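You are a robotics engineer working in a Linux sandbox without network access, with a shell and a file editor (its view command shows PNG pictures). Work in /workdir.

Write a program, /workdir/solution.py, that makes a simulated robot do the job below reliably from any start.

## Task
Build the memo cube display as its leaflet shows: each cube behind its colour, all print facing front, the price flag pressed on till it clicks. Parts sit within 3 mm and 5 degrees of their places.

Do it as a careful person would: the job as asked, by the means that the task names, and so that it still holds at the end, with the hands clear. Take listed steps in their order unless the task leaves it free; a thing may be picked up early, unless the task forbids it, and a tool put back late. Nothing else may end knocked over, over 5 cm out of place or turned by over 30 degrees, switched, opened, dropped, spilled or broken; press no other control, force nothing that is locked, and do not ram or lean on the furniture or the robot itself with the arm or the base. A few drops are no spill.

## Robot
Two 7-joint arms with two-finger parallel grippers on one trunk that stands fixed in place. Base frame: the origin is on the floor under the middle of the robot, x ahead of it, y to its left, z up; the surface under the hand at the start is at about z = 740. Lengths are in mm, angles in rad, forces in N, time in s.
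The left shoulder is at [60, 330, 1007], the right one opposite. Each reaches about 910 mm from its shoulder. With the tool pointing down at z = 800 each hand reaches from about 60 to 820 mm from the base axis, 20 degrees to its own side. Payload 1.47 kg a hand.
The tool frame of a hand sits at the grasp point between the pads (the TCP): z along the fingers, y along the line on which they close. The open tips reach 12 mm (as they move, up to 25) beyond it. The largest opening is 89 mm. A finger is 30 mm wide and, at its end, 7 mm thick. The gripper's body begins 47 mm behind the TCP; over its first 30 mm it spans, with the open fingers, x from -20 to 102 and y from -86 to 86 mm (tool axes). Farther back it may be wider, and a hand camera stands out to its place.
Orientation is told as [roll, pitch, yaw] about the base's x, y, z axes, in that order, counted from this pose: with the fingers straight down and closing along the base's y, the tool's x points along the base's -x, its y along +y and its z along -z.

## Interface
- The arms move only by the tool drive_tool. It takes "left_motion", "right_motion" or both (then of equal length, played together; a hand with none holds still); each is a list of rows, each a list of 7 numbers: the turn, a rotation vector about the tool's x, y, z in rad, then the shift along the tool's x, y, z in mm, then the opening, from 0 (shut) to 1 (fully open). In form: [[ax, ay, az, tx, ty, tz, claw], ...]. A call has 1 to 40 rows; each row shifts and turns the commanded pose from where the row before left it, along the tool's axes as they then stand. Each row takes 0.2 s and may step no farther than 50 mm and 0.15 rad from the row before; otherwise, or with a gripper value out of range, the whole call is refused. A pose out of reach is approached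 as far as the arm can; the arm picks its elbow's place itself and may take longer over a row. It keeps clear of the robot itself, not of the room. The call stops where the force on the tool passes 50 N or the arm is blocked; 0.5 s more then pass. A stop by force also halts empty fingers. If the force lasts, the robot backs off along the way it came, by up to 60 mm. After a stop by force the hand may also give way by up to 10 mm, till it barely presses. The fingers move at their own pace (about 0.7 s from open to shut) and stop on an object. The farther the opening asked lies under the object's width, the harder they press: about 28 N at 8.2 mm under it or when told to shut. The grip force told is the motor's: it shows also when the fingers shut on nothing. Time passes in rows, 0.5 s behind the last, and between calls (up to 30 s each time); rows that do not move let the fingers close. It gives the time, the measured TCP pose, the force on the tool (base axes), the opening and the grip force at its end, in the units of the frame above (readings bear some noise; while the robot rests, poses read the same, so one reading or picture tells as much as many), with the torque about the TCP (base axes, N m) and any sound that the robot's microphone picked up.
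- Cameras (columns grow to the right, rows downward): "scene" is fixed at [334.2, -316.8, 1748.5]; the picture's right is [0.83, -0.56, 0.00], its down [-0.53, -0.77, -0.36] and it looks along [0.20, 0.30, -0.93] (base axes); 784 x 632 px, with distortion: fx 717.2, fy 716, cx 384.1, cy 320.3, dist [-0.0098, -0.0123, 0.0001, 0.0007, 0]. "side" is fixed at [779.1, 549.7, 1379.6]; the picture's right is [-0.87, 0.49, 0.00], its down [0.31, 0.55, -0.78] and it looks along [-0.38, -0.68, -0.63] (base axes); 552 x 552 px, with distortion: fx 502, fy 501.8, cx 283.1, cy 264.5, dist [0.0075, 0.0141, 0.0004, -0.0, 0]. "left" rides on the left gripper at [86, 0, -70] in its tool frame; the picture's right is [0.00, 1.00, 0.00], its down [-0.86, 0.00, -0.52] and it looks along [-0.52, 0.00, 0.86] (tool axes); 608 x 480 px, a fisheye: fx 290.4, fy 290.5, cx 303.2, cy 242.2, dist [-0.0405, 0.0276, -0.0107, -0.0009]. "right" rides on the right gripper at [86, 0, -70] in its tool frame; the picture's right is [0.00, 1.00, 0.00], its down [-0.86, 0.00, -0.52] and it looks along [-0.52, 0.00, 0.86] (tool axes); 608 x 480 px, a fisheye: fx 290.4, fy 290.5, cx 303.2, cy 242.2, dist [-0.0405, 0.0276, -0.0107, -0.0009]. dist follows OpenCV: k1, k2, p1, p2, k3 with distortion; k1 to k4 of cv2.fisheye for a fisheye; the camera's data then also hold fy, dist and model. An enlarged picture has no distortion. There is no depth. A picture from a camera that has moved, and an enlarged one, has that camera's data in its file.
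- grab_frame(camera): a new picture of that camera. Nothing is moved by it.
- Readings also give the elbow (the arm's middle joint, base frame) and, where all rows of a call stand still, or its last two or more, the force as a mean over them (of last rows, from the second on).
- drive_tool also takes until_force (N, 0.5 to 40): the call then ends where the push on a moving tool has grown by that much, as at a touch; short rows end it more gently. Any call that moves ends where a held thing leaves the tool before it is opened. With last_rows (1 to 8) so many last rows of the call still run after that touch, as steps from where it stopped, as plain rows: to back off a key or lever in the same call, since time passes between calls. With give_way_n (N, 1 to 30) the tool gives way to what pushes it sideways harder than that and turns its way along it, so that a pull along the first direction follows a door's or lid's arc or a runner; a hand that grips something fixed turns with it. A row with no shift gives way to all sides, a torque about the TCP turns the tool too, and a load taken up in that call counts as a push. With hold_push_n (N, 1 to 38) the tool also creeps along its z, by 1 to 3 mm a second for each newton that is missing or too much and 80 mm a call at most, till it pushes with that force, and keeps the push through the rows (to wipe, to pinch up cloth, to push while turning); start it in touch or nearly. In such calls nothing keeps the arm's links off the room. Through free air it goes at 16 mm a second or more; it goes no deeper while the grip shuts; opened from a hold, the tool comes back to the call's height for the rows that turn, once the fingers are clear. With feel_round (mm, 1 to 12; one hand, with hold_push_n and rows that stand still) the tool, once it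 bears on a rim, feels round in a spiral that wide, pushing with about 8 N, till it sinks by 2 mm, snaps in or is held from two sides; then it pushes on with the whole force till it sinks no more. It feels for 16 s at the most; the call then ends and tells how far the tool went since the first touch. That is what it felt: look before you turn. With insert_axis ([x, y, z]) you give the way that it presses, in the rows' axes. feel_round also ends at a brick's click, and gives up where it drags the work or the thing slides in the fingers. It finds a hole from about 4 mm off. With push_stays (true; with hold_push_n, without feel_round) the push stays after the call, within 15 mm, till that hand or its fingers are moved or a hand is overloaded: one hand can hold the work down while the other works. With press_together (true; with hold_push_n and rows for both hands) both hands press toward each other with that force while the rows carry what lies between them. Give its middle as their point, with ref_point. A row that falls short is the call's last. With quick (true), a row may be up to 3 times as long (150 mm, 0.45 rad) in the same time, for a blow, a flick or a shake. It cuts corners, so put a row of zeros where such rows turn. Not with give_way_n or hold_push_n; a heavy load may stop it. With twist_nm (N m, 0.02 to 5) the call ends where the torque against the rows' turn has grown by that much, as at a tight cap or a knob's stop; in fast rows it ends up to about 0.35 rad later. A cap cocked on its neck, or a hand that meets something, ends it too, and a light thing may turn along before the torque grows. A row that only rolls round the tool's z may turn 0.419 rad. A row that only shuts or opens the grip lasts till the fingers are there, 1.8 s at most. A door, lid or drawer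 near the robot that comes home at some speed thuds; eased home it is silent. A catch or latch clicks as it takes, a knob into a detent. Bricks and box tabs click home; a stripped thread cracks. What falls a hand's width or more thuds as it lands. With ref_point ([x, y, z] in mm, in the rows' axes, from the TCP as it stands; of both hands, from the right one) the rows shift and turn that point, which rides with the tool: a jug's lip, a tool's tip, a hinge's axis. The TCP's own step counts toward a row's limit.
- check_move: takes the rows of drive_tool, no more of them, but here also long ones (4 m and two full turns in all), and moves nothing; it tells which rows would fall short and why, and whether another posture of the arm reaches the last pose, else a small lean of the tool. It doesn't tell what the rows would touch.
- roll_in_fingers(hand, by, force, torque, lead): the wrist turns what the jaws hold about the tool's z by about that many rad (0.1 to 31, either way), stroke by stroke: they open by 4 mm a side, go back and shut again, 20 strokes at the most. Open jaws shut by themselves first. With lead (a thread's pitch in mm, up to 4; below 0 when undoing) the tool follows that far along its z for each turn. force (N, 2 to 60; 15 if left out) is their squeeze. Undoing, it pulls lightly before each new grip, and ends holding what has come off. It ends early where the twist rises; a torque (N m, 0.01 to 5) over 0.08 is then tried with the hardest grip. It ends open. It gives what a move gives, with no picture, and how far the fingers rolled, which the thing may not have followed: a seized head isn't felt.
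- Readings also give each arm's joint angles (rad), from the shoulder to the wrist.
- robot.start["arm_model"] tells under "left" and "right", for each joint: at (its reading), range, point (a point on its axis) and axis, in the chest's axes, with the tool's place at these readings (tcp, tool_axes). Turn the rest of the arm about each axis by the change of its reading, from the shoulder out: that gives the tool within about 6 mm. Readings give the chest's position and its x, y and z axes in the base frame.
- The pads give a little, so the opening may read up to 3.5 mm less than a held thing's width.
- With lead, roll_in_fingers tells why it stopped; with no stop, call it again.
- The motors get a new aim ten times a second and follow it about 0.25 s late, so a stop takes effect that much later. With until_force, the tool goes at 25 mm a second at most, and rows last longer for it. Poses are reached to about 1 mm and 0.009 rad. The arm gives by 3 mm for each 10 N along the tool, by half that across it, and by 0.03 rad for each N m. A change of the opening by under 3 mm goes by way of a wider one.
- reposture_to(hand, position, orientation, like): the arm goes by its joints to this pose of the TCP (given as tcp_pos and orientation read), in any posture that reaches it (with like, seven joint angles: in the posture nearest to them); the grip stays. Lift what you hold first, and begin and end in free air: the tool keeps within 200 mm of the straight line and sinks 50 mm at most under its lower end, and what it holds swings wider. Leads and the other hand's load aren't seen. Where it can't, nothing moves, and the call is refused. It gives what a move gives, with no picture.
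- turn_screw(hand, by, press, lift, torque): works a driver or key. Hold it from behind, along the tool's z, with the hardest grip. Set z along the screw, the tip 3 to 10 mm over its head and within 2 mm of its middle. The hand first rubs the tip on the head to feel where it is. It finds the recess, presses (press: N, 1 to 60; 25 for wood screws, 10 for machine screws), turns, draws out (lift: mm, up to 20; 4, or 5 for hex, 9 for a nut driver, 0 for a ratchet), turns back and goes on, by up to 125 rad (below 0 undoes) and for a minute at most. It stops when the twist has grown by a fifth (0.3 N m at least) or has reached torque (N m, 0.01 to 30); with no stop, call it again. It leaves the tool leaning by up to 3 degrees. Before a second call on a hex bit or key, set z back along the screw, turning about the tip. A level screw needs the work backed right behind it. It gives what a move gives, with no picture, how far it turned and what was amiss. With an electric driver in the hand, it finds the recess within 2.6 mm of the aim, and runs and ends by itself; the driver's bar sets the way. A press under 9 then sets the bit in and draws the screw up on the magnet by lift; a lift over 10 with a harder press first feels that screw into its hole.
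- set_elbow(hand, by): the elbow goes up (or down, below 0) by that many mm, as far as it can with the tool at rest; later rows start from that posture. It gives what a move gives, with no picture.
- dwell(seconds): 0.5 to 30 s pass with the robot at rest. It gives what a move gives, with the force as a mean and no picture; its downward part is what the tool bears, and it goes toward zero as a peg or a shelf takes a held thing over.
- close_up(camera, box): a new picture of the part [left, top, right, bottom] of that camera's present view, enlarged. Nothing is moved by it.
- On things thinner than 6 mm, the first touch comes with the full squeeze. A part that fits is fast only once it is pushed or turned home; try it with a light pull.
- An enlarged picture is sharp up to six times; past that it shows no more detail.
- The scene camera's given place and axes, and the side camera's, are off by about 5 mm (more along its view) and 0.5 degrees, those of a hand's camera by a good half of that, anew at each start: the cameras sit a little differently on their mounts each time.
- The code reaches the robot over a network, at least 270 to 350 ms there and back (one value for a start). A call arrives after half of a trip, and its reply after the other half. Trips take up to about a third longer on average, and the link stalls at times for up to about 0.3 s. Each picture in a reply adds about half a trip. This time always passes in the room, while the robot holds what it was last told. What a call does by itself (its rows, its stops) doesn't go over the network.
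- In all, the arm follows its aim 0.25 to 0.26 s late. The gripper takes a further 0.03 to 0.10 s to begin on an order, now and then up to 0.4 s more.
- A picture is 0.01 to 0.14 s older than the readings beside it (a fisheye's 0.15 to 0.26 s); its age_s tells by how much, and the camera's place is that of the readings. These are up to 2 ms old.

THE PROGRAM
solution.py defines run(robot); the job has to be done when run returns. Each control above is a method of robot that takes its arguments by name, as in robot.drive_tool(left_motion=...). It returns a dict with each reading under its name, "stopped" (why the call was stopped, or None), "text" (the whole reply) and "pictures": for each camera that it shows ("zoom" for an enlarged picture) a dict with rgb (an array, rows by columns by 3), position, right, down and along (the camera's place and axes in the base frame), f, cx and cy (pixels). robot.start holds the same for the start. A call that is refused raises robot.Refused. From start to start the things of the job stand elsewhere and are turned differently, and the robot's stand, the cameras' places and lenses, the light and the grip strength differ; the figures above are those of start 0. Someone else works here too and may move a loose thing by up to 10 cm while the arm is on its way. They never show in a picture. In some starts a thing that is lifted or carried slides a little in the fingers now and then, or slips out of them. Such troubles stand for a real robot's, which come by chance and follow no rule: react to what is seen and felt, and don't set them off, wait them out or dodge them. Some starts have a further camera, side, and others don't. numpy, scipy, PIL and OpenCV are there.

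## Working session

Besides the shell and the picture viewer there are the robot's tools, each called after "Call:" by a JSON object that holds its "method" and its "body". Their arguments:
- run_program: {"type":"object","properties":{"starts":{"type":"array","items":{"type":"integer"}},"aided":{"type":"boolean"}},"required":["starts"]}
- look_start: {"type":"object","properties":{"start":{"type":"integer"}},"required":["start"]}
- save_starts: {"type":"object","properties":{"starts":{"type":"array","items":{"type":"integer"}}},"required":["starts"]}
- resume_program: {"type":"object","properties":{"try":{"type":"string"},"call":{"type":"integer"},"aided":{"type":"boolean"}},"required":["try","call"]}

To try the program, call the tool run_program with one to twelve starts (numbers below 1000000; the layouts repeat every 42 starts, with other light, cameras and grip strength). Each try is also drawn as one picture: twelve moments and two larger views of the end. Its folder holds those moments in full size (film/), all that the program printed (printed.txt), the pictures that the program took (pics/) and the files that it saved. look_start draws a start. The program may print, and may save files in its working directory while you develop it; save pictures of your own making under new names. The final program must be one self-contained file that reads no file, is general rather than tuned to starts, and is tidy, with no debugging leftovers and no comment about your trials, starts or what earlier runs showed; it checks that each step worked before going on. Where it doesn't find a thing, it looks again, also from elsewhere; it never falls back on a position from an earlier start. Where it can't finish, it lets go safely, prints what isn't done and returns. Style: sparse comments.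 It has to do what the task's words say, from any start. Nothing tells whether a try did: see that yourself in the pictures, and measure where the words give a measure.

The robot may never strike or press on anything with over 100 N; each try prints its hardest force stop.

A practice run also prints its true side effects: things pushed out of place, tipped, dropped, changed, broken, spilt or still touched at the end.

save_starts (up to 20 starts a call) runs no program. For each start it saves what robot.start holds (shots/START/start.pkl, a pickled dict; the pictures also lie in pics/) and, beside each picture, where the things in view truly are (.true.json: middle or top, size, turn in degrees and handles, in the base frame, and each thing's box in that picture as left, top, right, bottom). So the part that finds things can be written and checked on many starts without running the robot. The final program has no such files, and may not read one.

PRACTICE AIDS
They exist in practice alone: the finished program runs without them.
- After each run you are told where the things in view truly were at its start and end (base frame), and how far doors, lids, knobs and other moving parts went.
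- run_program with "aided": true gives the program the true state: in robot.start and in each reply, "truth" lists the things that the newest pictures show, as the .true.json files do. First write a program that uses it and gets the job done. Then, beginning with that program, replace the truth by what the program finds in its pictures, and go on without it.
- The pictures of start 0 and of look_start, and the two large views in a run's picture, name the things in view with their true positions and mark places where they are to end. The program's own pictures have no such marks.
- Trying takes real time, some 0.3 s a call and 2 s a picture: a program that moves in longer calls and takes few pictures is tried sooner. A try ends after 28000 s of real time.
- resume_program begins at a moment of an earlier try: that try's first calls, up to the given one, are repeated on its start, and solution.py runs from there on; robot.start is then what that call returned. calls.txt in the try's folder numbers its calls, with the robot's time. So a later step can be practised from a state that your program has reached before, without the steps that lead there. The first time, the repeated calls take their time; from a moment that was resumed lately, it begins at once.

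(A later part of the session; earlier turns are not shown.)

```bash
cd /workdir && cat src/20_view.py
```

```text
# ---------------------------------------------------------------- pictures

# Against the table's wood: log red/green, log blue/green, and the range of the log brightness.
TINTS = {'wood': [(0, 0, -0.5, 0.4), (0.07, -0.08, -0.8, 0.2), (-0.06, 0.08, 0, 0.4)],
         'white': [(-0.22, 0.3, 0.2, 1.2)],
         'grey': [(-0.22, 0.3, -0.3, 0)],
         'dark': [(-0.2, 0.27, -3, -0.5), (-0.1, 0.13, -3, -0.8)],
         'yellow': [(-0.16, -0.33, -0.4, 0.6), (-0.17, -0.12, 0.25, 0.8)],
         'blue': [(-0.55, 0.41, -0.2, 0.7)],
         'green': [(-0.39, 0.03, -0.3, 0.7)],
         'pink': [(0.22, 0.31, -0.3, 0.7), (0.02, 0.31, 0.4, 0.9)],
         'orange': [(0.45, -0.25, -0.9, 0.4), (0.3, -0.02, -0.6, 0.5), (0.5, -0.55, -0.9, 0.2)],
         'teal': [(-0.8, 0.26, -1.4, 0.1), (-0.5, 0.22, -1.2, -0.3)],
         'other': [(-0.6, 1.1, -1.5, 0.3), (1.0, 0.3, -1.5, 0.2), (0.6, 0.25, -1.5, -0.1), (-0.9, -0.3, -1.5, 0)]}


class Camera:
    """What a camera's pictures share: the lens, the correction of its place and how the wood looks."""

    def __init__(self, name, picture):
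        self.name, self.lens, self.mount = name, picture, np.eye(4)
        view = View(picture, self)
        table = grid(range(300, 760, 12), range(-460, 300, 12), [TABLE]).reshape(-1, 3)
        self.wood = np.median(np.log(sample(view.smooth(1), view.project(table[view.sees(table)])) + 4), axis=0)


class View:
    def __init__(self, picture, camera):
        self.camera = camera
        self.rgb = np.asarray(picture['rgb'])
        self.height, self.width = self.rgb.shape[:2]
        self.stated = np.eye(4)
        axes = np.column_stack([picture['right'], picture['down'], picture['along']])
        self.stated[:3, :3] = Rotation.from_matrix(axes).as_matrix()
        self.stated[:3, 3] = picture['position']
        self.focal = np.array([picture['f'], picture.get('fy', picture['f'])], float)
        self.centre = np.array([picture['cx'], picture['cy']], float)
        self.model, self.dist = picture.get('model'), np.array(picture.get('dist', ()), float)
        self.blockers = []
        self._smooth = {}

    @property
    def pose(self):
        return self.stated @ self.camera.mount

    @property
    def eye(self):
        return self.pose[:3, 3]

    def pixels(self, local):
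        side = np.maximum(norm(local[..., :2]), 1e-9)[..., None]
        if self.model == 'fisheye':
            angle = np.arctan2(side, local[..., 2:])
            flat = local[..., :2] / side * angle * np.polyval([*self.dist[::-1], 1], np.minimum(angle, 1.4) ** 2)
        else:
            flat = local[..., :2] / np.maximum(local[..., 2:], 1e-3)
            if self.model:
                r2 = np.minimum((flat ** 2).sum(-1, keepdims=True), 1.5)
                flat = flat * (1 + self.dist[0] * r2 + self.dist[1] * r2 ** 2)
        return flat * self.focal + self.centre

    def project(self, points):
        return self.pixels(apply(inv(self.pose), points))

    def rays(self, pixels):
        flat = (np.asarray(pixels, float) - self.centre) / self.focal
        size = np.maximum(norm(flat), 1e-9)[..., None]
        ideal = size.copy()
        if self.model:
            terms = [*self.dist[::-1], 1] if self.model == 'fisheye' else [self.dist[1], self.dist[0], 1]
            for _ in range(5):
                ideal = size / np.polyval(terms, np.minimum(ideal, 1.4) ** 2)
        angle = ideal if self.model == 'fisheye' else np.arctan(ideal)
        return np.concatenate([flat / size * np.sin(angle), np.cos(angle)], -1) @ self.pose[:3, :3].T

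    def on_level(self, pixels, z):
        rays = self.rays(pixels)
        return self.eye + rays * ((z - self.eye[2]) / np.minimum(rays[..., 2], -1e-3))[..., None]

    def inside(self, pixels, margin=3):
        ok = ((pixels >= margin) & (pixels < np.array([self.width, self.height]) - 1 - margin)).all(-1)
        if self.model == 'fisheye':
            ok &= norm((pixels - self.centre) / self.focal) < 1.0
        return ok

    def scale(self, point):
        """Pixels to the millimetre at that point."""
        across = self.pose[:3, 0]
        return norm(self.project(point + across) - self.project(point))

    def smooth(self, sigma):
        sigma = round(2 * sigma) / 2
        if sigma not in self._smooth:
            self._smooth[sigma] = cv2.GaussianBlur(self.rgb.astype(np.float32), (0, 0), sigma)
        return self._smooth[sigma]

    def tints(self):
        d = np.log(self.smooth(1) + 4) - self.camera.wood
        red, blue, light = d[..., 0] - d[..., 1], d[..., 2] - d[..., 1], d.mean(-1)
        return np.argmin([np.min([(red - r) ** 2 + (blue - b) ** 2 + 0.3 * (light - light.clip(low, high)) ** 2
                                  for r, b, low, high in kinds], axis=0) for kinds in TINTS.values()], axis=0)

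    def shows(self, colours, points):
        """How far each point lies on one of these colours, 0 to 1."""
        mask = np.isin(self.tints, [list(TINTS).index(c) for c in colours])
        return sample(mask.astype(np.float32), self.project(points))

    def sees(self, points, others=(), margin=-0.05):
        """Which points lie in the picture and are hidden neither by a hand nor by the other things."""
        ok, sight = self.inside(self.project(points)), unit(points - self.eye)
        for shape, T, grow in self.blockers + [(s, T, margin) for s, T in others]:
            toward = apply(T, shape.middle) - self.eye
            near = ok & (norm(np.cross(sight, toward)) < shape.radius + 2 * grow)
            if near.any():
                ok[near] = ~shape.hides(apply(inv(T), points[near]), apply(inv(T), self.eye), grow)
        return ok


def sample(image, pixels):
    flat = np.asarray(pixels, np.float32).reshape(-1, 2)
    rows = -(-len(flat) // 1024)
    grid = np.zeros((rows * 1024, 2), np.float32)
    grid[:len(flat)] = flat
    out = cv2.remap(image, grid.reshape(rows, 1024, 2), None, cv2.INTER_LINEAR, borderMode=cv2.BORDER_REPLICATE)
    return out.reshape(rows * 1024, *image.shape[2:])[:len(flat)].reshape(*np.shape(pixels)[:-1], *image.shape[2:])


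class Outline:
    """The edges of a posed shape that one view shows."""

    def __init__(self, view, shape, T, others=()):
        self.view = view
        sight = unit(apply(inv(T), view.eye) - shape.points)
        a, b = (shape.normal_a * sight).sum(1), (shape.normal_b * sight).sum(1)
        rim = a * b <= 0
        ok = (rim | shape.sharp) & (np.maximum(a, b) > 0.02) & (np.abs((shape.tangents * sight).sum(1)) < 0.97)
        ok[ok] = view.sees(apply(T, shape.points[ok]), [(shape, T), *others])
        self.points, self.rim, self.count = shape.points[ok], rim[ok], int(ok.sum())
        world = apply(T, self.points)
        self.pixels = view.project(world)
        self.along = unit(view.project(world + 0.1 * shape.tangents[ok] @ T[:3, :3].T) - self.pixels)
        self.across = self.along[:, ::-1] * [1, -1]
        outward = view.project(world + 0.1 * (shape.normal_a + shape.normal_b)[ok] @ T[:3, :3].T) - self.pixels
        self.across *= np.where((outward * self.across).sum(1) < 0, -1, 1)[:, None]
        self.scale = view.scale(apply(T, shape.middle))

    def strength(self, offsets, sigma):
        """How strong an edge the picture has at these offsets across each sample."""
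        at = self.pixels[:, None] + offsets[:, None] * self.across[:, None]
        image, step = self.view.smooth(sigma), 0.8 * sigma * self.across[:, None]
        slope = sum(sample(image, at + step + t * self.along[:, None]) - sample(image, at - step + t * self.along[:, None])
                    for t in (-2, 0, 2))
        level = sample(self.view.smooth(5), self.pixels).mean(-1) + 20
        return np.sqrt((slope ** 2).mean(-1)) / (3 * level[:, None])

    def match(self, reach):
        """For each sample, the offset (px) to the likeliest edge within reach (mm), and its weight."""
        reach = max(reach * self.scale, 2.0)
        offsets = np.arange(-np.ceil(reach) - 1, np.ceil(reach) + 1.1, 0.5)
        g = self.strength(offsets, 1.0)
        left, mid, right = g[:, :-2], g[:, 1:-1], g[:, 2:]
        merit = np.where((mid >= left) & (mid > right) & (mid > 0.025),
                         mid / (mid + 0.15) * np.exp(-(offsets[1:-1] / reach) ** 2), 0)
        rows, best = np.arange(self.count), merit.argmax(1)
        l, m, r = left[rows, best], mid[rows, best], right[rows, best]
        found = offsets[1:-1][best] + 0.25 * (l - r) / np.minimum(l - 2 * m + r, -1e-6)
        valid = merit[rows, best] > 0
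        return np.where(valid, found, 0), valid * m / (m + 0.08)


def nudge(values):
    """A small motion: three shifts in mm, three turns in hundredths of a radian."""
    return pose(values[:3], np.asarray(values[3:]) / 100)


def slopes(outline, place, count):
    """How the samples move across their edges (px) with each number that `place` takes."""
    at = [outline.view.pixels(apply(place(step), outline.points)) for step in np.eye(count + 1, count) * 0.01]
    return np.array([((p - at[-1]) * outline.across).sum(1) / 0.01 for p in at[:-1]]).T


def search(shape, T, views, span, others=(), frame=None):
    """The pose within +-span (a nudge in `frame`, at most three of it free) that best meets the pictures' edges."""
    frame = T if frame is None else frame
    held = inv(frame) @ T
    outlines = [o for o in (Outline(v, shape, T, others) for v in views) if o.count > 10]
    if not outlines:
        return T
    lever = norm(apply(held, shape.corners)).max() / 100
    fine = max(0.7, 1 / max(o.scale for o in outlines), max(span[:3]) / 14)
    steps = [np.linspace(-s, s, 2 * min(14, int(np.ceil(s * (lever if i > 2 else 1) / fine))) + 1)
             for i, s in enumerate(span)]
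    tries = grid(*steps).reshape(-1, 6).astype(np.float32)
    score = np.zeros(len(tries))
    for o in outlines:
        some = slice(None, None, 1 + o.count // 350)
        J = slopes(o, lambda x: inv(o.view.pose) @ frame @ nudge(x) @ held, 6)[some].astype(np.float32)
        moves = np.rint(J @ tries.T).astype(int)
        most = min(np.abs(moves).max(), 300)
        g = o.strength(np.arange(-most, most + 1.0), float(np.clip(0.45 * fine * o.scale, 1, 3)))[some]
        g = g / (g + 0.2)
        score += np.take_along_axis(g, np.clip(moves + most, 0, 2 * most), 1).sum(0) * some.step
    score *= 1 - 0.03 * ((tries / np.maximum(span, 1e-6)) ** 2).sum(1)
    return frame @ nudge(tries[score.argmax()]) @ held


def fit(shape, T, views, slack, others=(), frame=None, reach=2.0, cameras=()):
    """Fits the shape's edges; slack is the spread allowed to each number of a nudge in `frame`.

    The mounts of the named cameras are fitted along. Returns the pose and the share of its edges that were found.
    """
    frame = T if frame is None else frame
    held = inv(frame) @ T
    before = [c.mount for c in cameras]
    stiffness = np.diag(1 / np.maximum([*slack, *[4, 4, 4, 0.8, 0.8, 0.8] * len(cameras)], 1e-3) ** 2)
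    x, support = np.zeros(len(stiffness)), 0.0

    def mount(camera, x):
        if camera not in cameras:
            return camera.mount
        i = cameras.index(camera)
        return before[i] @ nudge(x[6 + 6 * i:12 + 6 * i])

    for now in np.geomspace(reach, 1.75 * shape.play, 5 if reach <= 2 else 9):
        rows = []
        for view in views:
            o = Outline(view, shape, T, others)
            if o.count > 5:
                J = slopes(o, lambda d: inv(view.stated @ mount(view.camera, x + d)) @ frame @ nudge((x + d)[:6]) @ held,
                           len(x))
                rows.append(np.column_stack([J, *o.match(now), np.full((o.count, 2), (o.scale, min(1, 100 / o.count)))]))
        if not rows:
            return T, 0.0
        rows = np.vstack(rows)
        J, (offset, weight, scale, share) = rows[:, :-4], rows[:, -4:].T
        step = np.zeros(len(x))
        for _ in range(5):
            w = share * weight / (1 + ((offset - J @ step) / np.maximum(0.45 * now * scale, 0.8)) ** 2) ** 2
            step = np.linalg.solve((J.T * w) @ J + stiffness, (J.T * w) @ offset - stiffness @ x)
        x += step
        T = frame @ nudge(x[:6]) @ held
        for camera in cameras:
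            camera.mount = mount(camera, x)
        support = np.mean((weight > 0.3) & (np.abs(offset - J @ step) < np.maximum(shape.play * scale, 0.8)))
    return T, support
```

```bash
cd /workdir && cat src/30_find.py
```

```text
# ---------------------------------------------------------------- finding things

CELL = 2.0
WORKPLACE = np.array([(250, -580), (830, 470)])


def silhouette(shape, T, eye):
    """The outline that a posed shape covers on the table, as seen from the eye."""
    corners = apply(T, shape.corners)
    if corners[:, 2].min() > TABLE + 4:
        corners[:, 2] = corners[:, 2].clip(TABLE + 18)
    sight = corners - eye
    flat = eye[:2] + sight[:, :2] * ((TABLE - eye[2]) / np.minimum(sight[:, 2], -40))[:, None]
    return cv2.convexHull(flat.astype(np.float32))[:, 0]


def locate(view, shape, rest, others=(), near=None, radius=130.0):
    """Where the view may show this shape, lying as `rest` up to a turn about the vertical: (score, pose), best first."""
    size = 2 * shape.radius
    low, high = WORKPLACE if near is None else (near[:2] - radius, near[:2] + radius)
    origin = np.floor(low - 1.5 * size)
    table = grid(*[np.arange(a, b + 1.5 * size, CELL) for a, b in zip(origin, high)], [TABLE])[:, :, 0]
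    coarse = table[::3, ::3]
    seen = view.sees(coarse.reshape(-1, 3), others, 3.0).reshape(coarse.shape[:2]).astype(np.float32)
    seen = cv2.erode(cv2.resize(seen, table.shape[1::-1]), np.ones((3, 3)))
    wood = view.shows(['wood'], table)
    beyond = cv2.blur((1 - wood) * view.inside(view.project(table)), (85, 85)) > 0.8
    beyond = cv2.dilate(beyond.astype(np.uint8), np.ones((61, 61))) * (cv2.blur(wood, (25, 25)) < 0.7)
    own = view.shows(shape.colours, table) * seen * (1 - beyond)
    inner = cv2.dilate(0.6 * own + (0.4 - 1.4 * wood) * seen * (1 - beyond), np.ones((2, 2)))
    maps = np.dstack([inner, wood * seen - own + 0.4 * (1 - seen)]).astype(np.float32)
    rest = shift(*-apply(rest, shape.middle) * (1, 1, 0)) @ rest
    gain = 1 - (apply(rest, shape.middle)[2] - TABLE) / (view.eye[2] - TABLE)

    def match(at, yaw, slack):
        T = shift(*at) @ turn(z=yaw) @ rest
        outline = (silhouette(shape, T, view.eye) - origin) / CELL
        first, last = np.floor(outline.min(0)).astype(int) - 5, np.ceil(outline.max(0)).astype(int) + 6
        if (first < slack).any() or (last + slack > maps.shape[:2]).any():
            return -1.0, at, yaw
        mask = np.zeros(last - first, np.uint8)
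        cv2.fillConvexPoly(mask, np.rint((outline - first)[:, ::-1] * 16).astype(np.int32), 1, cv2.LINE_8, 4)
        away = cv2.distanceTransform(1 - mask, cv2.DIST_L2, 3)
        ring = (away > 1.2) & (away < 4)
        template = np.dstack([mask / mask.sum(), ring / ring.sum()]).astype(np.float32) / 2
        window = maps[first[0] - slack:last[0] + slack, first[1] - slack:last[1] + slack]
        _, score, _, (column, row) = cv2.minMaxLoc(cv2.matchTemplate(window, template, cv2.TM_CCORR))
        return score, at + (np.array([row, column]) - slack) * CELL * gain, yaw

    by_wood = cv2.blur(wood * seen, (int(size * 0.6) // 2 + 8,) * 2) > 0.15
    spots = view.eye[:2] + (table[(own > 0.5) & by_wood][:, :2] - view.eye[:2]) * gain
    spots = spots[((spots > low) & (spots < high)).all(1)]
    step = 30 + size / 8
    cells, counts = np.unique(np.rint(spots / step), axis=0, return_counts=True)
    turns = np.linspace(0, PI, int(size / 5), endpoint=False)
    rough = [max((match(cell * step, yaw, int(step / CELL * 0.8)) for yaw in turns), key=lambda m: m[0])
             for cell in cells[counts >= 3]]
    found = []
    for score, at, yaw in sorted(rough, key=lambda m: -m[0])[:12]:
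        for span in (turns[1], turns[1] / 3):
            score, at, yaw = max((match(at, yaw + d, 4) for d in np.linspace(-span, span, 7)), key=lambda m: m[0])
        found.append((score, shift(*at) @ turn(z=yaw) @ rest))
    found.sort(key=lambda f: -f[0])
    return [(score, T) for i, (score, T) in enumerate(found)
            if all(norm(T[:2, 3] - U[:2, 3]) > 22 for _, U in found[:i])]


def colours_at(views, shape, T, points, others):
    """The log colours, against the wood, of these points of a posed shape, from the view that shows most of them."""
    world = apply(T, points)
    seen = [view.sees(world, [(shape, T), *others]) for view in views]
    best = np.argmax([some.sum() * abs(unit(apply(inv(T), view.eye))[1]) ** 2 for some, view in zip(seen, views)])
    view = views[best]
    return np.log(sample(view.smooth(1), view.project(world))[seen[best]] + 4) - view.camera.wood


def label_ink(views, cube, T, others):
    """How much ink lies where the label's bold line belongs, for each quarter turn of the cube."""
    spots = grid(np.linspace(-22, 22, 111), np.linspace(-22, 22, 111), [50.1])[:, :, 0]
    ink = np.zeros(spots.shape[:2])
    for view in views:
        world = apply(T, spots)
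        light = np.log(sample(view.smooth(0.5), view.project(world)).max(-1) + 4)
        seen = view.sees(world.reshape(-1, 3), [(cube, T), *others]).reshape(ink.shape)
        ink += cv2.morphologyEx(light, cv2.MORPH_BLACKHAT, np.ones((9, 9))) * seen / len(views)
    return [np.rot90(ink, -quarters)[15:96, 58:73].mean() for quarters in range(4)]


def facing(shape, T, views, others):
    """The pose turned so that the print (or the notch) lies where the shape has it."""
    if shape in CUBES.values():
        scores = label_ink(views, shape, T, others)
    else:
        seen = [colours_at(views, shape, U, MARKS[shape], others) for U in (T, T @ turn(z=PI))]
        scores = [marks.std(0).max() if len(marks) > len(MARKS[shape]) / 5 else 0.2 for marks in seen]
    dbg('facing', shape.name, np.round(scores, 2))
    return T @ turn(z=2 * PI * np.argmax(scores) / len(scores))


def patch_colours(T, views, others):
    """The colours on the fence, from left to right; None if they aren't plain to see."""
    misses = []
    for x in BAYS:
        seen = colours_at(views, FENCE, T, grid(np.arange(x - 14, x + 14), [-1.6], [15, 16.5, 18]).reshape(-1, 3), others)
        if len(seen) < 10:
            return None
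        red, green, blue = np.median(seen, axis=0)
        misses.append([np.hypot(red - green - TINTS[c][0][0], blue - green - TINTS[c][0][1]) for c in COLOURS])
    order = min(itertools.permutations(range(4)), key=lambda p: np.choose(p, np.transpose(misses)).sum())
    dbg('patches', order, np.round(np.array(misses, float), 2).tolist())
    return [COLOURS[i] for i in order] if np.choose(order, np.transpose(misses)).mean() < 0.3 else None


class FreeSpace:
    """What the pictures prove of the room between the known things."""

    def __init__(self, views, known):
        self.maps = []
        for view in views:
            spots = view.on_level(grid(range(0, view.height, 3), range(0, view.width, 3))[..., ::-1], TABLE)
            flat = spots.reshape(-1, 3)
            explained = (view.sees(flat) & ~view.sees(flat, known, 4.0)).reshape(spots.shape[:2]).astype(np.uint8)
            free = cv2.resize(explained, (view.width, view.height), interpolation=cv2.INTER_NEAREST) | (view.tints == 0)
            self.maps.append((view, cv2.distanceTransform(free, cv2.DIST_L2, 3)))

    def room(self, points):
        """The least distance that each point can have from anything unknown."""
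        return np.max([sample(away, view.project(points)) * view.inside(view.project(points))
                       * norm(points - view.eye) / view.focal[0] for view, away in self.maps], axis=0)
```

```bash
cd /workdir && cat src/40_rig.py
```

```text
# ---------------------------------------------------------------- the robot

DOWN = np.diag([-1.0, 1.0, -1.0, 1.0])
OPEN, HIGH, CAMERA_AT = 89.0, 945.0, (86.2, 0.0, -70.0)


class Trouble(Exception):
    """A step did not work."""


def tool_at(at, yaw=0.0, lean=0.0):
    """The tool pointing down, its camera looking toward `yaw` and raised by `lean`."""
    return shift(*at) @ turn(z=yaw) @ turn(y=-lean) @ DOWN


def heading(tool):
    return np.arctan2(-tool[0, 1], tool[1, 1])


def raised(T, by):
    return shift(z=by) @ T


def at_least(T, height):
    return raised(T, max(0.0, height - T[2, 3]))


class Rig:
    """The robot's readings, cameras and arms."""

    def __init__(self, robot):
        self.robot, self.readings = robot, dict(robot.start)
        self.cameras = {name: Camera(name, picture) for name, picture in robot.start['pictures'].items()}
        self.arms = {side: Arm(self, side) for side in ('left', 'right')}

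    def call(self, name, **arguments):
        try:
            reply = getattr(self.robot, name)(**arguments)
        except self.robot.Refused as refusal:
            raise Trouble(f'{name} was refused: {refusal}')
        self.readings.update(reply)
        return reply

    def view(self, picture, camera):
        view = View(picture, self.cameras[camera])
        if camera in self.arms:
            view.stated[:3, 3] += self.arms[camera].camera_bias
        for arm in self.arms.values():
            own = arm.side == camera
            shape = (fingers_shape if own else hand_shape)(round(arm.width))
            view.blockers.append((shape, arm.pose, 1.0 if own else 3.0))
        return view

    def look(self, camera):
        return self.view(self.call('grab_frame', camera=camera)['pictures'][camera], camera)

    def zoom(self, camera, points, margin=12.0):
        """An enlarged picture that holds these points, as far as the camera shows them."""
        blank = View(self.cameras[camera].lens, self.cameras[camera])
        size, reach = np.array([blank.width, blank.height]), np.inf
        if camera in self.arms:
            blank.stated, reach = self.arms[camera].pose @ self.arms[camera].camera, 0.78 * blank.focal[0]
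        pixels = np.clip(np.clip(blank.project(points), size / 2 - reach, size / 2 + reach), 0, size)
        half = np.ptp(pixels, axis=0) / 2 + margin * blank.scale(np.mean(points, axis=0))
        half = np.minimum(np.maximum(half, max(half.max() * 0.6, size[0] / 12)), size / 2)
        middle = np.clip((pixels.min(0) + pixels.max(0)) / 2, half, size - half)
        part = [int(v) for v in (*(middle - half), *(middle + half))]
        return self.view(self.call('close_up', camera=camera, box=part)['pictures']['zoom'], camera)


class Arm:
    """One arm; the biases make its readings, its camera's and those of the other arm agree."""

    def __init__(self, rig, side):
        self.rig, self.side, self.bias, self.camera_bias = rig, side, np.zeros(3), np.zeros(3)
        self.sign = 1 if side == 'left' else -1
        self.shoulder = np.array(rig.readings['chest position']) + rig.readings['arm_model'][side]['point'][0]
        self.camera = inv(self.pose) @ View(rig.cameras[side].lens, None).stated
        self.camera[:3, 3] = CAMERA_AT
        self.aim, self.opening, self.load = self.pose, OPEN, None
        self.home = tool_at((300, self.sign * 520, 1080), self.sign * 1.2)

    def reading(self, name):
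        return np.array(self.rig.readings[f'{self.side}_{name}'], float)

    @property
    def pose(self):
        T = shift(*self.reading('tcp_pos') + self.bias)
        T[:3, :3] = Rotation.from_euler('xyz', self.reading('orientation')).as_matrix()
        return T @ DOWN

    @property
    def width(self):
        return float(np.clip(self.reading('width'), 0, OPEN))

    def rebias(self, by):
        self.bias, self.camera_bias, self.aim = self.bias + by, self.camera_bias + by, shift(*by) @ self.aim

    def wrist(self, tool):
        return apply(tool, (0, 0, -247)) - self.shoulder

    def spare_reach(self, tool):
        wrist = self.wrist(tool)
        return 645 - np.hypot(norm(wrist[:2]) - 76 * max(-tool[2, 2], 0), wrist[2])

    def within_reach(self, tool):
        """The pose, drawn toward the shoulder as far as it has to be."""
        while self.spare_reach(tool) < 12:
            tool = shift(*unit(self.wrist(tool)[:2]) * -4) @ tool
        return tool

    def last_joint(self, tool):
        """Where the last joint would stand with the tool there, and the tool's turn on the way."""
        now = self.reading('joint angles')[6]
        forearm = self.wrist(self.aim) + self.shoulder - self.reading('elbow')
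        bearings = [np.arctan2(v[1], v[0]) for v in (forearm, self.wrist(tool))]
        swing = wrap(bearings[1] - bearings[0])
        joint = wrap(now + self.sign * (heading(tool) - heading(self.aim) - swing) + 0.1) - 0.1
        return joint, self.sign * (joint - now) + swing

    def strain(self, tool):
        return 12 * max(0, abs(self.last_joint(tool)[0]) - 2.75) + max(0, 25 - self.spare_reach(tool)) / 5

    def drive(self, poses, **options):
        """One call through these poses, a row each; tells why it was stopped, if it was."""
        rows, last = [], self.aim
        for T in poses:
            step, last = inv(last) @ T, T
            rows.append([float(v) for v in (*rotvec(step), *step[:3, 3], np.clip(self.opening / OPEN, 0, 1))])
        stopped = self.rig.call('drive_tool', **{f'{self.side}_motion': rows}, **options)['stopped']
        if stopped and 'until_force' in options:
            way = (last - self.aim)[:3, 3]
            last = between(self.aim, last, way @ (self.pose - self.aim)[:3, 3] / (way @ way))
        elif stopped or 'hold_push_n' in options:
            last = self.pose
        distance, angle = apart(last, self.pose)
        self.aim = self.pose if distance > 4 + 0.3 * norm(self.reading('ft_force')) or angle > 0.05 else last
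        if self.load and self.width < self.load.thickness - 2 - self.load.thickness / 15:
            name, self.load = self.load.name, None
            dbg('LOST', name, self.pose[:3, 3].round(), self.width, tail(self.rig))
            raise Trouble(f'the {name} slipped out of the fingers')
        return stopped

    @staticmethod
    def path(start, goal, step, spin=None):
        """Even steps from start to goal; spin is the turn about the vertical on the way."""
        if spin is None:
            spin = wrap(heading(goal) - heading(start))
        rest = rotvec(inv(turn(z=spin) @ start) @ goal)
        way = goal[:3, 3] - start[:3, 3]
        count = max(1, int(np.ceil(max(norm(way) / step, (abs(spin) + norm(rest)) / 0.14))))
        poses = [turn(z=spin * t) @ start @ turn(*(rest * t)) for t in np.arange(1, count + 1) / count]
        for i, T in enumerate(poses):
            T[:3, 3] = start[:3, 3] + way * (i + 1) / count
        return poses

    def follow(self, poses, **options):
        """Drives through the poses; tells whether the tool got to the last."""
        for i in range(0, len(poses), 40):
            if self.drive(poses[i:i + 40], **options):
                return False
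        distance, angle = apart(poses[-1], self.pose)
        return distance < 6 and angle < 0.05

    def line(self, goal, step=30.0, **options):
        return self.follow(self.path(self.aim, goal, step), **options)

    def travel(self, goal, height=HIGH):
        """Goes up to that height, over to the goal and down; wide turns are made away from the table's back."""
        for attempt in range(4):
            if self.aim[2, 3] > HIGH - 80:
                self.raise_elbow()
            joint, spin = self.last_joint(goal)
            if attempt == 2 and abs(joint) > 2.6:
                spin -= self.sign * np.sign(joint) * 2 * PI
            stops = [at_least(T, height) for T in (self.aim, self.aim, goal, goal)]
            if abs(spin) > 0.6:
                stops[1:3] = [shift(x=min(0, 540 - T[0, 3])) @ T for T in stops[1:3]]
            poses, last = [], self.aim
            for i, T in enumerate([*map(self.within_reach, stops), goal]):
                if max(apart(last, T)) > 0.01 or i == 2:
                    poses += self.path(last, T, 45.0, spin if i == 2 else None)
                    last = T
            if self.follow(poses + [goal]):
                dbg('  at', self.side[0], goal[:3, 3].round(), round(joint, 2), self.reading('joint angles'), quiet=True)
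                return
            dbg('travel short', self.side, goal[:3, 3].round(), apart(goal, self.pose), round(joint, 2), self.reading('joint angles'), self.rig.readings['stopped'])
        raise Trouble(f'the {self.side} hand did not get to {goal[:3, 3].round()}')

    def park(self):
        if apart(self.pose, self.home)[0] > 20:
            self.travel(self.home, HIGH + 40)

    def raise_elbow(self):
        """Brings the elbow back over the line from the shoulder to the wrist."""
        aside = unit(np.cross(self.wrist(self.aim), UP)) @ (self.reading('elbow') - self.shoulder)
        if abs(aside) > 70:
            with contextlib.suppress(Trouble):
                self.rig.call('set_elbow', hand=self.side, by=300.0)
                self.aim = self.pose
                dbg('  elbow', round(aside), self.reading('joint angles'), quiet=True)

    def settle(self, goal, points):
        """Moves to the goal so that these points (tool frame) stand over their places."""
        self.follow(self.path(self.aim, goal, 15.0) + [goal])
        for gain in (0.8, 0.5, 0.3):
            want, now = apply(goal, points).mean(0), apply(self.pose, points).mean(0)
            twist = rotvec(goal @ inv(self.pose))
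            dbg('  settle', (want - now).round(2), (twist * 1000).round(1), quiet=True)
            if norm(want - now) < 0.8 and norm(twist) < 0.009:
                break
            self.line(pose(now + gain * (want - now), gain * twist) @ shift(*-now) @ self.aim)

    def grip(self, opening):
        self.opening = opening
        self.drive([self.aim])

    def watching(self, point, yaw, slope, distance):
        """The tool pose whose camera looks at the point, toward `yaw` and down by `slope`."""
        tool = tool_at((0, 0, 0), yaw, np.arctan2(self.camera[2, 2], -self.camera[0, 2]) - slope)
        tool[:3, 3] = point - apply(tool @ self.camera, (0, 0, distance))
        return tool
```

```bash
cd /workdir && sed -n 1,280p src/50_job.py
```

```text
# ---------------------------------------------------------------- ways to hold and to fit the parts

PARTS = (*CUBES.values(), HEADER, FLAG, FENCE, DIVIDER)
STANDING = (10, 10, 1, 0.5, 0.5, 10)
LEANING = (10, 10, 1, 4, 0.5, 10)
SWEEP = list(grid((420, 660), (-400, -170, 60, 290), [TABLE]).reshape(-1, 3))
# Where the watching hand's camera may stand: the slope of its sight, its distance and the tool's lean.
POSTS = ((0.45, 620, 0.5), (0.45, 620, 0.15), (0.55, 480, 0.45), (0.55, 480, 0.0), (0.65, 400, 0.35), (0.65, 400, 0.0))

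# A part goes in through gates, its leading end first. Each gate: how far the part keeps off the wall at that end,
# the heights of both ends over the seat before and after, the force that ends it, and two ways to try beside.
ALONG, ACROSS, LEAD, TRAIL = np.array([(1, 0, 0), (0, 1, 1), (0, 1, 0.1), (0, 0, 1)])
GATES = {DIVIDER: [(1.5, (29, 29), (22, 22), 3, ACROSS, ALONG), (0, (22, 22), (5, 5), 5, ALONG, ACROSS),
                   (-0.3, (5, 5), (-3, -3), 4, -ALONG, TRAIL)],
         FENCE: [(0, (26, 36), (21, 31), 2, LEAD, ALONG), (0, (19, 26), (17, 18), 5, TRAIL, ALONG)],
         HEADER: [(2, (26, 32), (20, 26), 2.5, ACROSS, ALONG), (0, (20, 26), (14, 20), 2.5, TRAIL, ALONG),
                  (0, (16, 16), (-4, -4), 8, ACROSS, ALONG)],
         FLAG: [(0, (12, 12), (6, 6), 3, ACROSS, ALONG), (0, (6, 6), (-12, -12), 25, ACROSS, ALONG)],
         **{cube: [(0, (32, 32), (26, 26), 4, ALONG, TRAIL), (0, (26, 26), (20, 20), 4, ACROSS, TRAIL),
                   (0, (20, 20), (-5, -5), 8, ALONG, ACROSS)] for cube in CUBES.values()}}
PECKS = [(0, 0), (0.8, 0), (-0.8, 0), (0, 0.8), (0, -0.8), (1.6, 0), (-1.6, 0), (0.8, 1), (-0.8, -1), (-0.8, 1), (0.8, -1)]


def is_cube(shape):
    return shape in CUBES.values()


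def rest_of(shape):
    return shift(z=TABLE + 6 * (shape in HOLDERS))


def holder(shape, T):
    return [(HOLDERS[shape], level(T))] if shape in HOLDERS else []


def grips(shape):
    """The ways to hold a part: (cost, the tool's pose in the part's frame)."""
    def hold(x, z, yaw, lean=0.0):
        return tool_at((x, 0, z), yaw, lean) @ shift(z=-fingertip(shape.thickness))

    if is_cube(shape):
        return [(20 * abs(lean) + (z - 28) / 4, hold(0, z + 12 * abs(lean), yaw, lean))
                for yaw in (0, PI / 2, PI, -PI / 2) for lean in (0, -0.15, 0.15, -0.3, 0.3) for z in (28, 34, 39)]
    if shape is FENCE:
        ends = [(5 - 2 * end + 10 * lean + abs(x - 99) / 4, hold(end * x * np.cos(yaw), 13, yaw, -end * lean))
                for yaw in (0, PI) for end in (1, -1) for x in (99, 104, 109) for lean in (0.1, 0.2, 0.3, 0.4, 0.5)]
        return ends + [(0, hold(x, 14, yaw)) for x in BAYS[1:3] for yaw in (0, PI)]
    depth = {DIVIDER: 14, HEADER: 84, FLAG: 20}[shape]
    return [(20 * abs(lean), hold(0, depth + 16 * abs(lean), yaw, lean))
            for yaw in (0, PI) for lean in (0, -0.15, 0.15, -0.3, 0.3, -0.45, 0.45)]


def measure(shape, T, views, others, span=6.0):
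    """The pose of a part that stands near T, and the share of its edges that were found."""
    T = pose((*T[:2, 3], 0), (0, 0, yaw_of(T))) @ rest_of(shape)
    T = search(shape, T, views, (span, span, 0, 0, 0, min(100 * span / shape.radius, 15)), others + holder(shape, T))
    if shape in HOLDERS:
        T = search(shape, T, views, (shape.radius / 4, 2, 0, 5, 0, 0), others + holder(shape, T))
    return fit(shape, T, views, LEANING if shape in HOLDERS else STANDING, others + holder(shape, T))


# ---------------------------------------------------------------- what is where

class Bench:
    """Finds the base and the parts, and keeps track of them."""

    def __init__(self, rig):
        self.rig, self.left, self.right = rig, rig.arms['left'], rig.arms['right']
        self.base, self.whole, self.placed, self.loose = None, BASE, [], []
        self.last_seen, self.mistaken, self.space, self.order = {}, [], None, None

    def other(self, arm):
        return self.left if arm is self.right else self.right

    def nearest(self, point):
        return self.left if point[1] > 30 else self.right

    def use(self, arm):
        self.other(arm).park()
        return arm

    def overview(self):
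        self.use(self.right).park()
        return self.rig.look('scene')

    def display(self):
        return [(BASE, self.base)] + [(shape, self.base @ seat) for shape, seat in self.placed]

    def known(self, but=None):
        return [thing for thing in self.display() + self.loose if thing[1] is not but]

    def forget(self, T):
        self.loose = [thing for thing in self.loose if thing[1] is not T]

    def add(self, shape, seat):
        self.placed.append((shape, seat))
        pieces = BASE.pieces + [apply(seat, piece) for part, seat in self.placed for piece in part.pieces]
        self.whole = Shape('display', pieces, self.whole.colours + shape.colours, 3.0, 0.8)

    def calibrate(self, arm):
        """Fits the arm's camera to the base as seen from several sides; gives the base in this arm's readings."""
        camera, middle = self.rig.cameras[arm.side], apply(self.base, BASE.middle)
        bearing = np.arctan2(*(middle - arm.shoulder)[1::-1])
        views, drifts, T = [], [], self.base
        for yaw, slope, aside in ((0.7, 0.95, 0), (1.7, 1.4, -90), (1.7, 1.4, 90), (2.9, 1.15, 0), (4.1, 1.05, 0)):
            tool = arm.watching(middle, bearing + arm.sign * yaw, slope, 290) @ shift(y=aside)
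            arm.travel(arm.within_reach(at_least(shift(x=min(0, middle[0] + 70 - tool[0, 3])) @ tool, HIGH - 15)), HIGH - 15)
            views.append(self.rig.zoom(arm.side, apply(T, BASE.corners), 25))
            drifts.append(views[-1].stated[:3, 3] - apply(arm.pose, CAMERA_AT))
            if len(views) == 1:
                tries = [search(BASE, T @ turn(z=yaw), views, (25, 25, 0, 0, 0, 5)) for yaw in (0, PI)]
                T = max((fit(BASE, U, views, (9, 9, 5, 1, 1, 5), reach=4) for U in tries), key=lambda found: found[1])[0]
        for reach in (6, 1.5):
            T, support = fit(BASE, T, views, (20, 20, 5, 1, 1, 10), reach=reach, cameras=[camera])
        for view in views: dump(view, 'cal' + arm.side, BASE, T)
        dbg('cal', arm.side, T[:3, 3].round(1), np.degrees(rotvec(T)).round(2), round(support, 2), camera.mount[:3, 3].round(1))
        if support < 0.65:
            camera.mount = np.eye(4)
            raise Trouble('the base was not found')
        arm.camera_bias = arm.camera_bias - np.mean(drifts, axis=0)
        return shift(*-np.mean(drifts, axis=0)) @ T

    def prepare(self):
        """Finds the base and brings all cameras and both arms to agree on it."""
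        self.spot_base()
        for arm in (self.right, self.left):
            T = self.calibrate(self.use(arm))
            if arm is self.right:
                self.base = level(raised(T, TABLE - T[2, 3]))
            arm.rebias(self.base[:3, 3] - T[:3, 3])
        scene = self.overview()
        close = [self.rig.zoom('scene', apply(self.base, BASE.corners), 40)]
        seen = search(BASE, self.base, close, (28, 28, 0, 0, 0, 2))
        scene.camera.mount = inv(close[0].stated) @ self.base @ inv(seen) @ close[0].pose
        for reach in (4, 1.5):
            fit(BASE, self.base, close, [0] * 6, reach=reach, cameras=[scene.camera])
        dump(scene, 'scene')
        self.survey(scene, PARTS)

    def spot_base(self):
        """Looks for the base, with all that is in it, from above."""
        near = None if self.base is None else self.base[:3, 3]
        for _, T in locate(self.overview(), self.whole, shift(z=TABLE), near=near, radius=150.0)[:3]:
            view = [self.rig.zoom('scene', apply(T, BASE.corners), 30)]
            tries = [search(self.whole, T @ turn(z=yaw), view, (20, 20, 0, 0, 0, 8)) for yaw in (0, PI)]
            T, support = max((fit(self.whole, U, view, STANDING, reach=3) for U in tries), key=lambda found: found[1])
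            dbg('spot base', round(support, 2), err(self.rig, BASE, T))
            if support > 0.45:
                self.base = T
                return
        raise Trouble('the base was not found')

    def base_in(self, view, held, yaw_slack):
        """The base's pose in this view."""
        slack, best = (5, 5, 0.5, 0.3, 0.3, yaw_slack), (self.base, 0.0)
        for span in ((4, 4, 0, 0, 0, 2), (24, 24, 0, 0, 0, 10)):
            T = search(self.whole, self.base, [view], span, held)
            best = max(best, fit(self.whole, T, [view], slack, held), key=lambda found: found[1])
            if best[1] > 0.72:
                break
        T, support = fit(BASE, best[0], [view], (0.3, 0.3, 0.1, 0.05, 0.05, 0.3), self.display()[1:] + held, reach=1.0)
        dbg('base', view.camera.name, round(best[1], 2), round(support, 2), delta(self.base, T))
        dump(view, 'base', BASE, T)
        if best[1] < 0.6:
            raise Trouble('the base is not where it was')
        return T

    def missing(self, shape):
        return (3 if shape is DIVIDER else 1) - sum(other is shape for other, _ in self.placed + self.loose)

    def taken(self, shape, T):
        """Whether a known thing already fills that place."""
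        points = apply(T, shape.skin)
        return any(np.mean(other.depths(apply(inv(U), points)).min(1) < 5) > 0.3 for other, U in self.known())

    def survey(self, view, shapes, near=None, radius=140.0):
        """Notes the parts that this view shows and that a closer picture bears out."""
        for shape in filter(self.missing, shapes):
            found = locate(view, shape, rest_of(shape), self.known(), near, radius)
            if near is None:
                found = [f for f in found if not any(other is shape and norm(f[1][:2, 3] - at) < 40 for other, at in self.mistaken)]
            for score, T in found[:self.missing(shape) + 3]:
                if score > 0.35 and self.missing(shape) and not self.taken(shape, T):
                    close = self.rig.zoom(view.camera.name, apply(T, shape.corners), 20)
                    T, support = measure(shape, T, [close], self.known(), 10.0)
                    dbg('survey', view.camera.name, shape.name, round(score, 2), round(support, 2), err(self.rig, shape, T), quiet=True)
                    dump(close, 'survey', shape, T)
                    if support > 0.45 and score + support > 1.2 and not self.taken(shape, T):
                        self.loose.append((shape, T))

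    def seek(self, shape):
        """Looks for a part from above and, failing that, goes over the table with the hands' cameras."""
        def found():
            return next((T for other, T in self.loose if other is shape), None)

        if not self.loose:
            self.survey(self.overview(), PARTS)
        hints = [apply(level(T), (0, 0, 0)) for other, T in self.loose if other is HEADER and shape is FENCE]
        hints += self.last_seen.get(shape, [])[-2:]
        for spot in hints + sorted(SWEEP, key=lambda spot: norm(spot - np.mean(hints or SWEEP, axis=0))):
            if found() is None:
                arm = self.use(self.nearest(spot))
                arm.opening = 0.0
                with contextlib.suppress(Trouble):
                    arm.travel(arm.within_reach(tool_at((spot[0] - 70, spot[1] + 90 * (shape is FENCE), HIGH + 40))))
                view = self.rig.look(arm.side)
                dump(view, 'sweep')
                self.survey(view, [shape], spot, 200.0)
        if found() is None:
            raise Trouble(f'the {shape.name} was not found')
        return found()

    def inspect(self, shape, guess):
        """Looks at a loose part from two sides; gives its pose, facing the right way."""
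        arm = self.use(self.nearest(guess[:3, 3]))
        self.forget(guess)
        self.last_seen.setdefault(shape, []).append(guess[:3, 3])
        tool = min((at_least(level(guess) @ hold, HIGH + 60 * (shape is HEADER)) for cost, hold in grips(shape) if cost == 0),
                   key=arm.strain)
        views, wides, arm.opening = [], [], 0.0
        for side in (-1, 1):
            eye = apply(tool @ shift(y=150 * side), arm.camera[:3, 3])
            hidden = np.any([other.hides(apply(inv(U) @ guess, shape.skin), apply(inv(U), eye)) for other, U in self.known()], 0)
            arm.travel(arm.within_reach(tool @ shift(y=side * (150 if hidden.mean() < 0.4 else 20))))
            wides.append(self.rig.look(arm.side))
            views.append(self.rig.zoom(arm.side, apply(guess, shape.corners)))
        T, _ = measure(shape, guess, views, self.known())
        others = self.known() + holder(shape, T)
        T, support = fit(shape, facing(shape, T, views, others), views, LEANING, others)
        dbg('inspect', shape.name, round(support, 2), err(self.rig, shape, T))
        for view in views: dump(view, 'inspect', shape, T)
        if support < 0.45:
            self.mistaken.append((shape, guess[:2, 3]))
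            raise Trouble(f'the {shape.name} is not where it was')
        if shape is FENCE:
            self.order = patch_colours(T, views, others) or self.order
        self.loose.append((shape, T))
        for other, U in self.loose[:-1]:
            if norm(U[:2, 3] - T[:2, 3]) < 130:
                V, support = measure(other, U, wides, self.known(U))
                dbg('  neighbour', other.name, round(support, 2), err(self.rig, other, V))
                self.forget(U)
                self.loose += [(other, V)] * bool(support > 0.4)
        self.survey(wides[-1], [shape], T[:3, 3], 100.0)
        self.space = FreeSpace([*wides, self.rig.look('scene')], self.known())
        return T

    def check(self, arm, shape, T):
        """Sees that the part still stands at T; gives its pose afresh."""
        view, others = [self.rig.zoom(arm.side, apply(T, shape.corners))], self.known() + holder(shape, T)
        U, support = fit(shape, search(shape, T, view, (3, 3, 0, 0, 0, 2), others), view, (2, 2, 0.3, 0.5, 0.3, 2), others)
        dbg('check', round(support, 2), delta(T, U))
        dump(view[0], 'check', shape, U)
        if support < 0.45:
            raise Trouble(f'the {shape.name} has moved')
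        return U

    def post(self, arm, T):
        """Brings the other hand to where its camera sees the face of a plate that the arm holds at T."""
        watcher, options, spine = self.other(arm), [], [(0, 0, 0), (0, 0, -120), (0, 0, -247)]
        limb = apply(arm.pose, [(0, 0, 0), CAMERA_AT, (0, 0, -120), (0, 0, -247)])
        limb = np.vstack([limb, (limb[3] + arm.shoulder) / 2 + 150 * UP])
        for yaw, (slope, distance, lean) in itertools.product(np.arange(0, 2 * PI, PI / 12), POSTS):
            eye = T[:3, 3] - distance * apply(turn(z=yaw) @ turn(y=slope), (1, 0, 0))
            station = tool_at((0, 0, 0), yaw, lean)
            station = at_least(shift(*eye - apply(station, watcher.camera[:3, 3])) @ station, HIGH - 15)
            own = apply(station, spine)
            gap = norm(np.linspace(own, apply(watcher.pose, spine), 8)[..., None, :] - limb).min()
            if (gap > 190 and watcher.spare_reach(station) > 20 and norm(watcher.wrist(station)) > 290
                    and own[:, 0].min() > 190 and own[:, 0].max() < 660 and watcher.sign * (own[2] - limb[3])[1] > 60):
                askew = np.cos(yaw - yaw_of(T)) ** 2
                options.append((6 * askew + max(0, 280 - gap) / 50 + distance / 400 + watcher.strain(station), station))
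        watcher.opening = OPEN
        for cost, station in sorted(options, key=lambda option: option[0])[:3]:
            dbg('post', round(cost, 1), station[:3, 3].round(), round(heading(station), 2), len(options))
            with contextlib.suppress(Trouble):
                watcher.travel(station)
                return watcher
```

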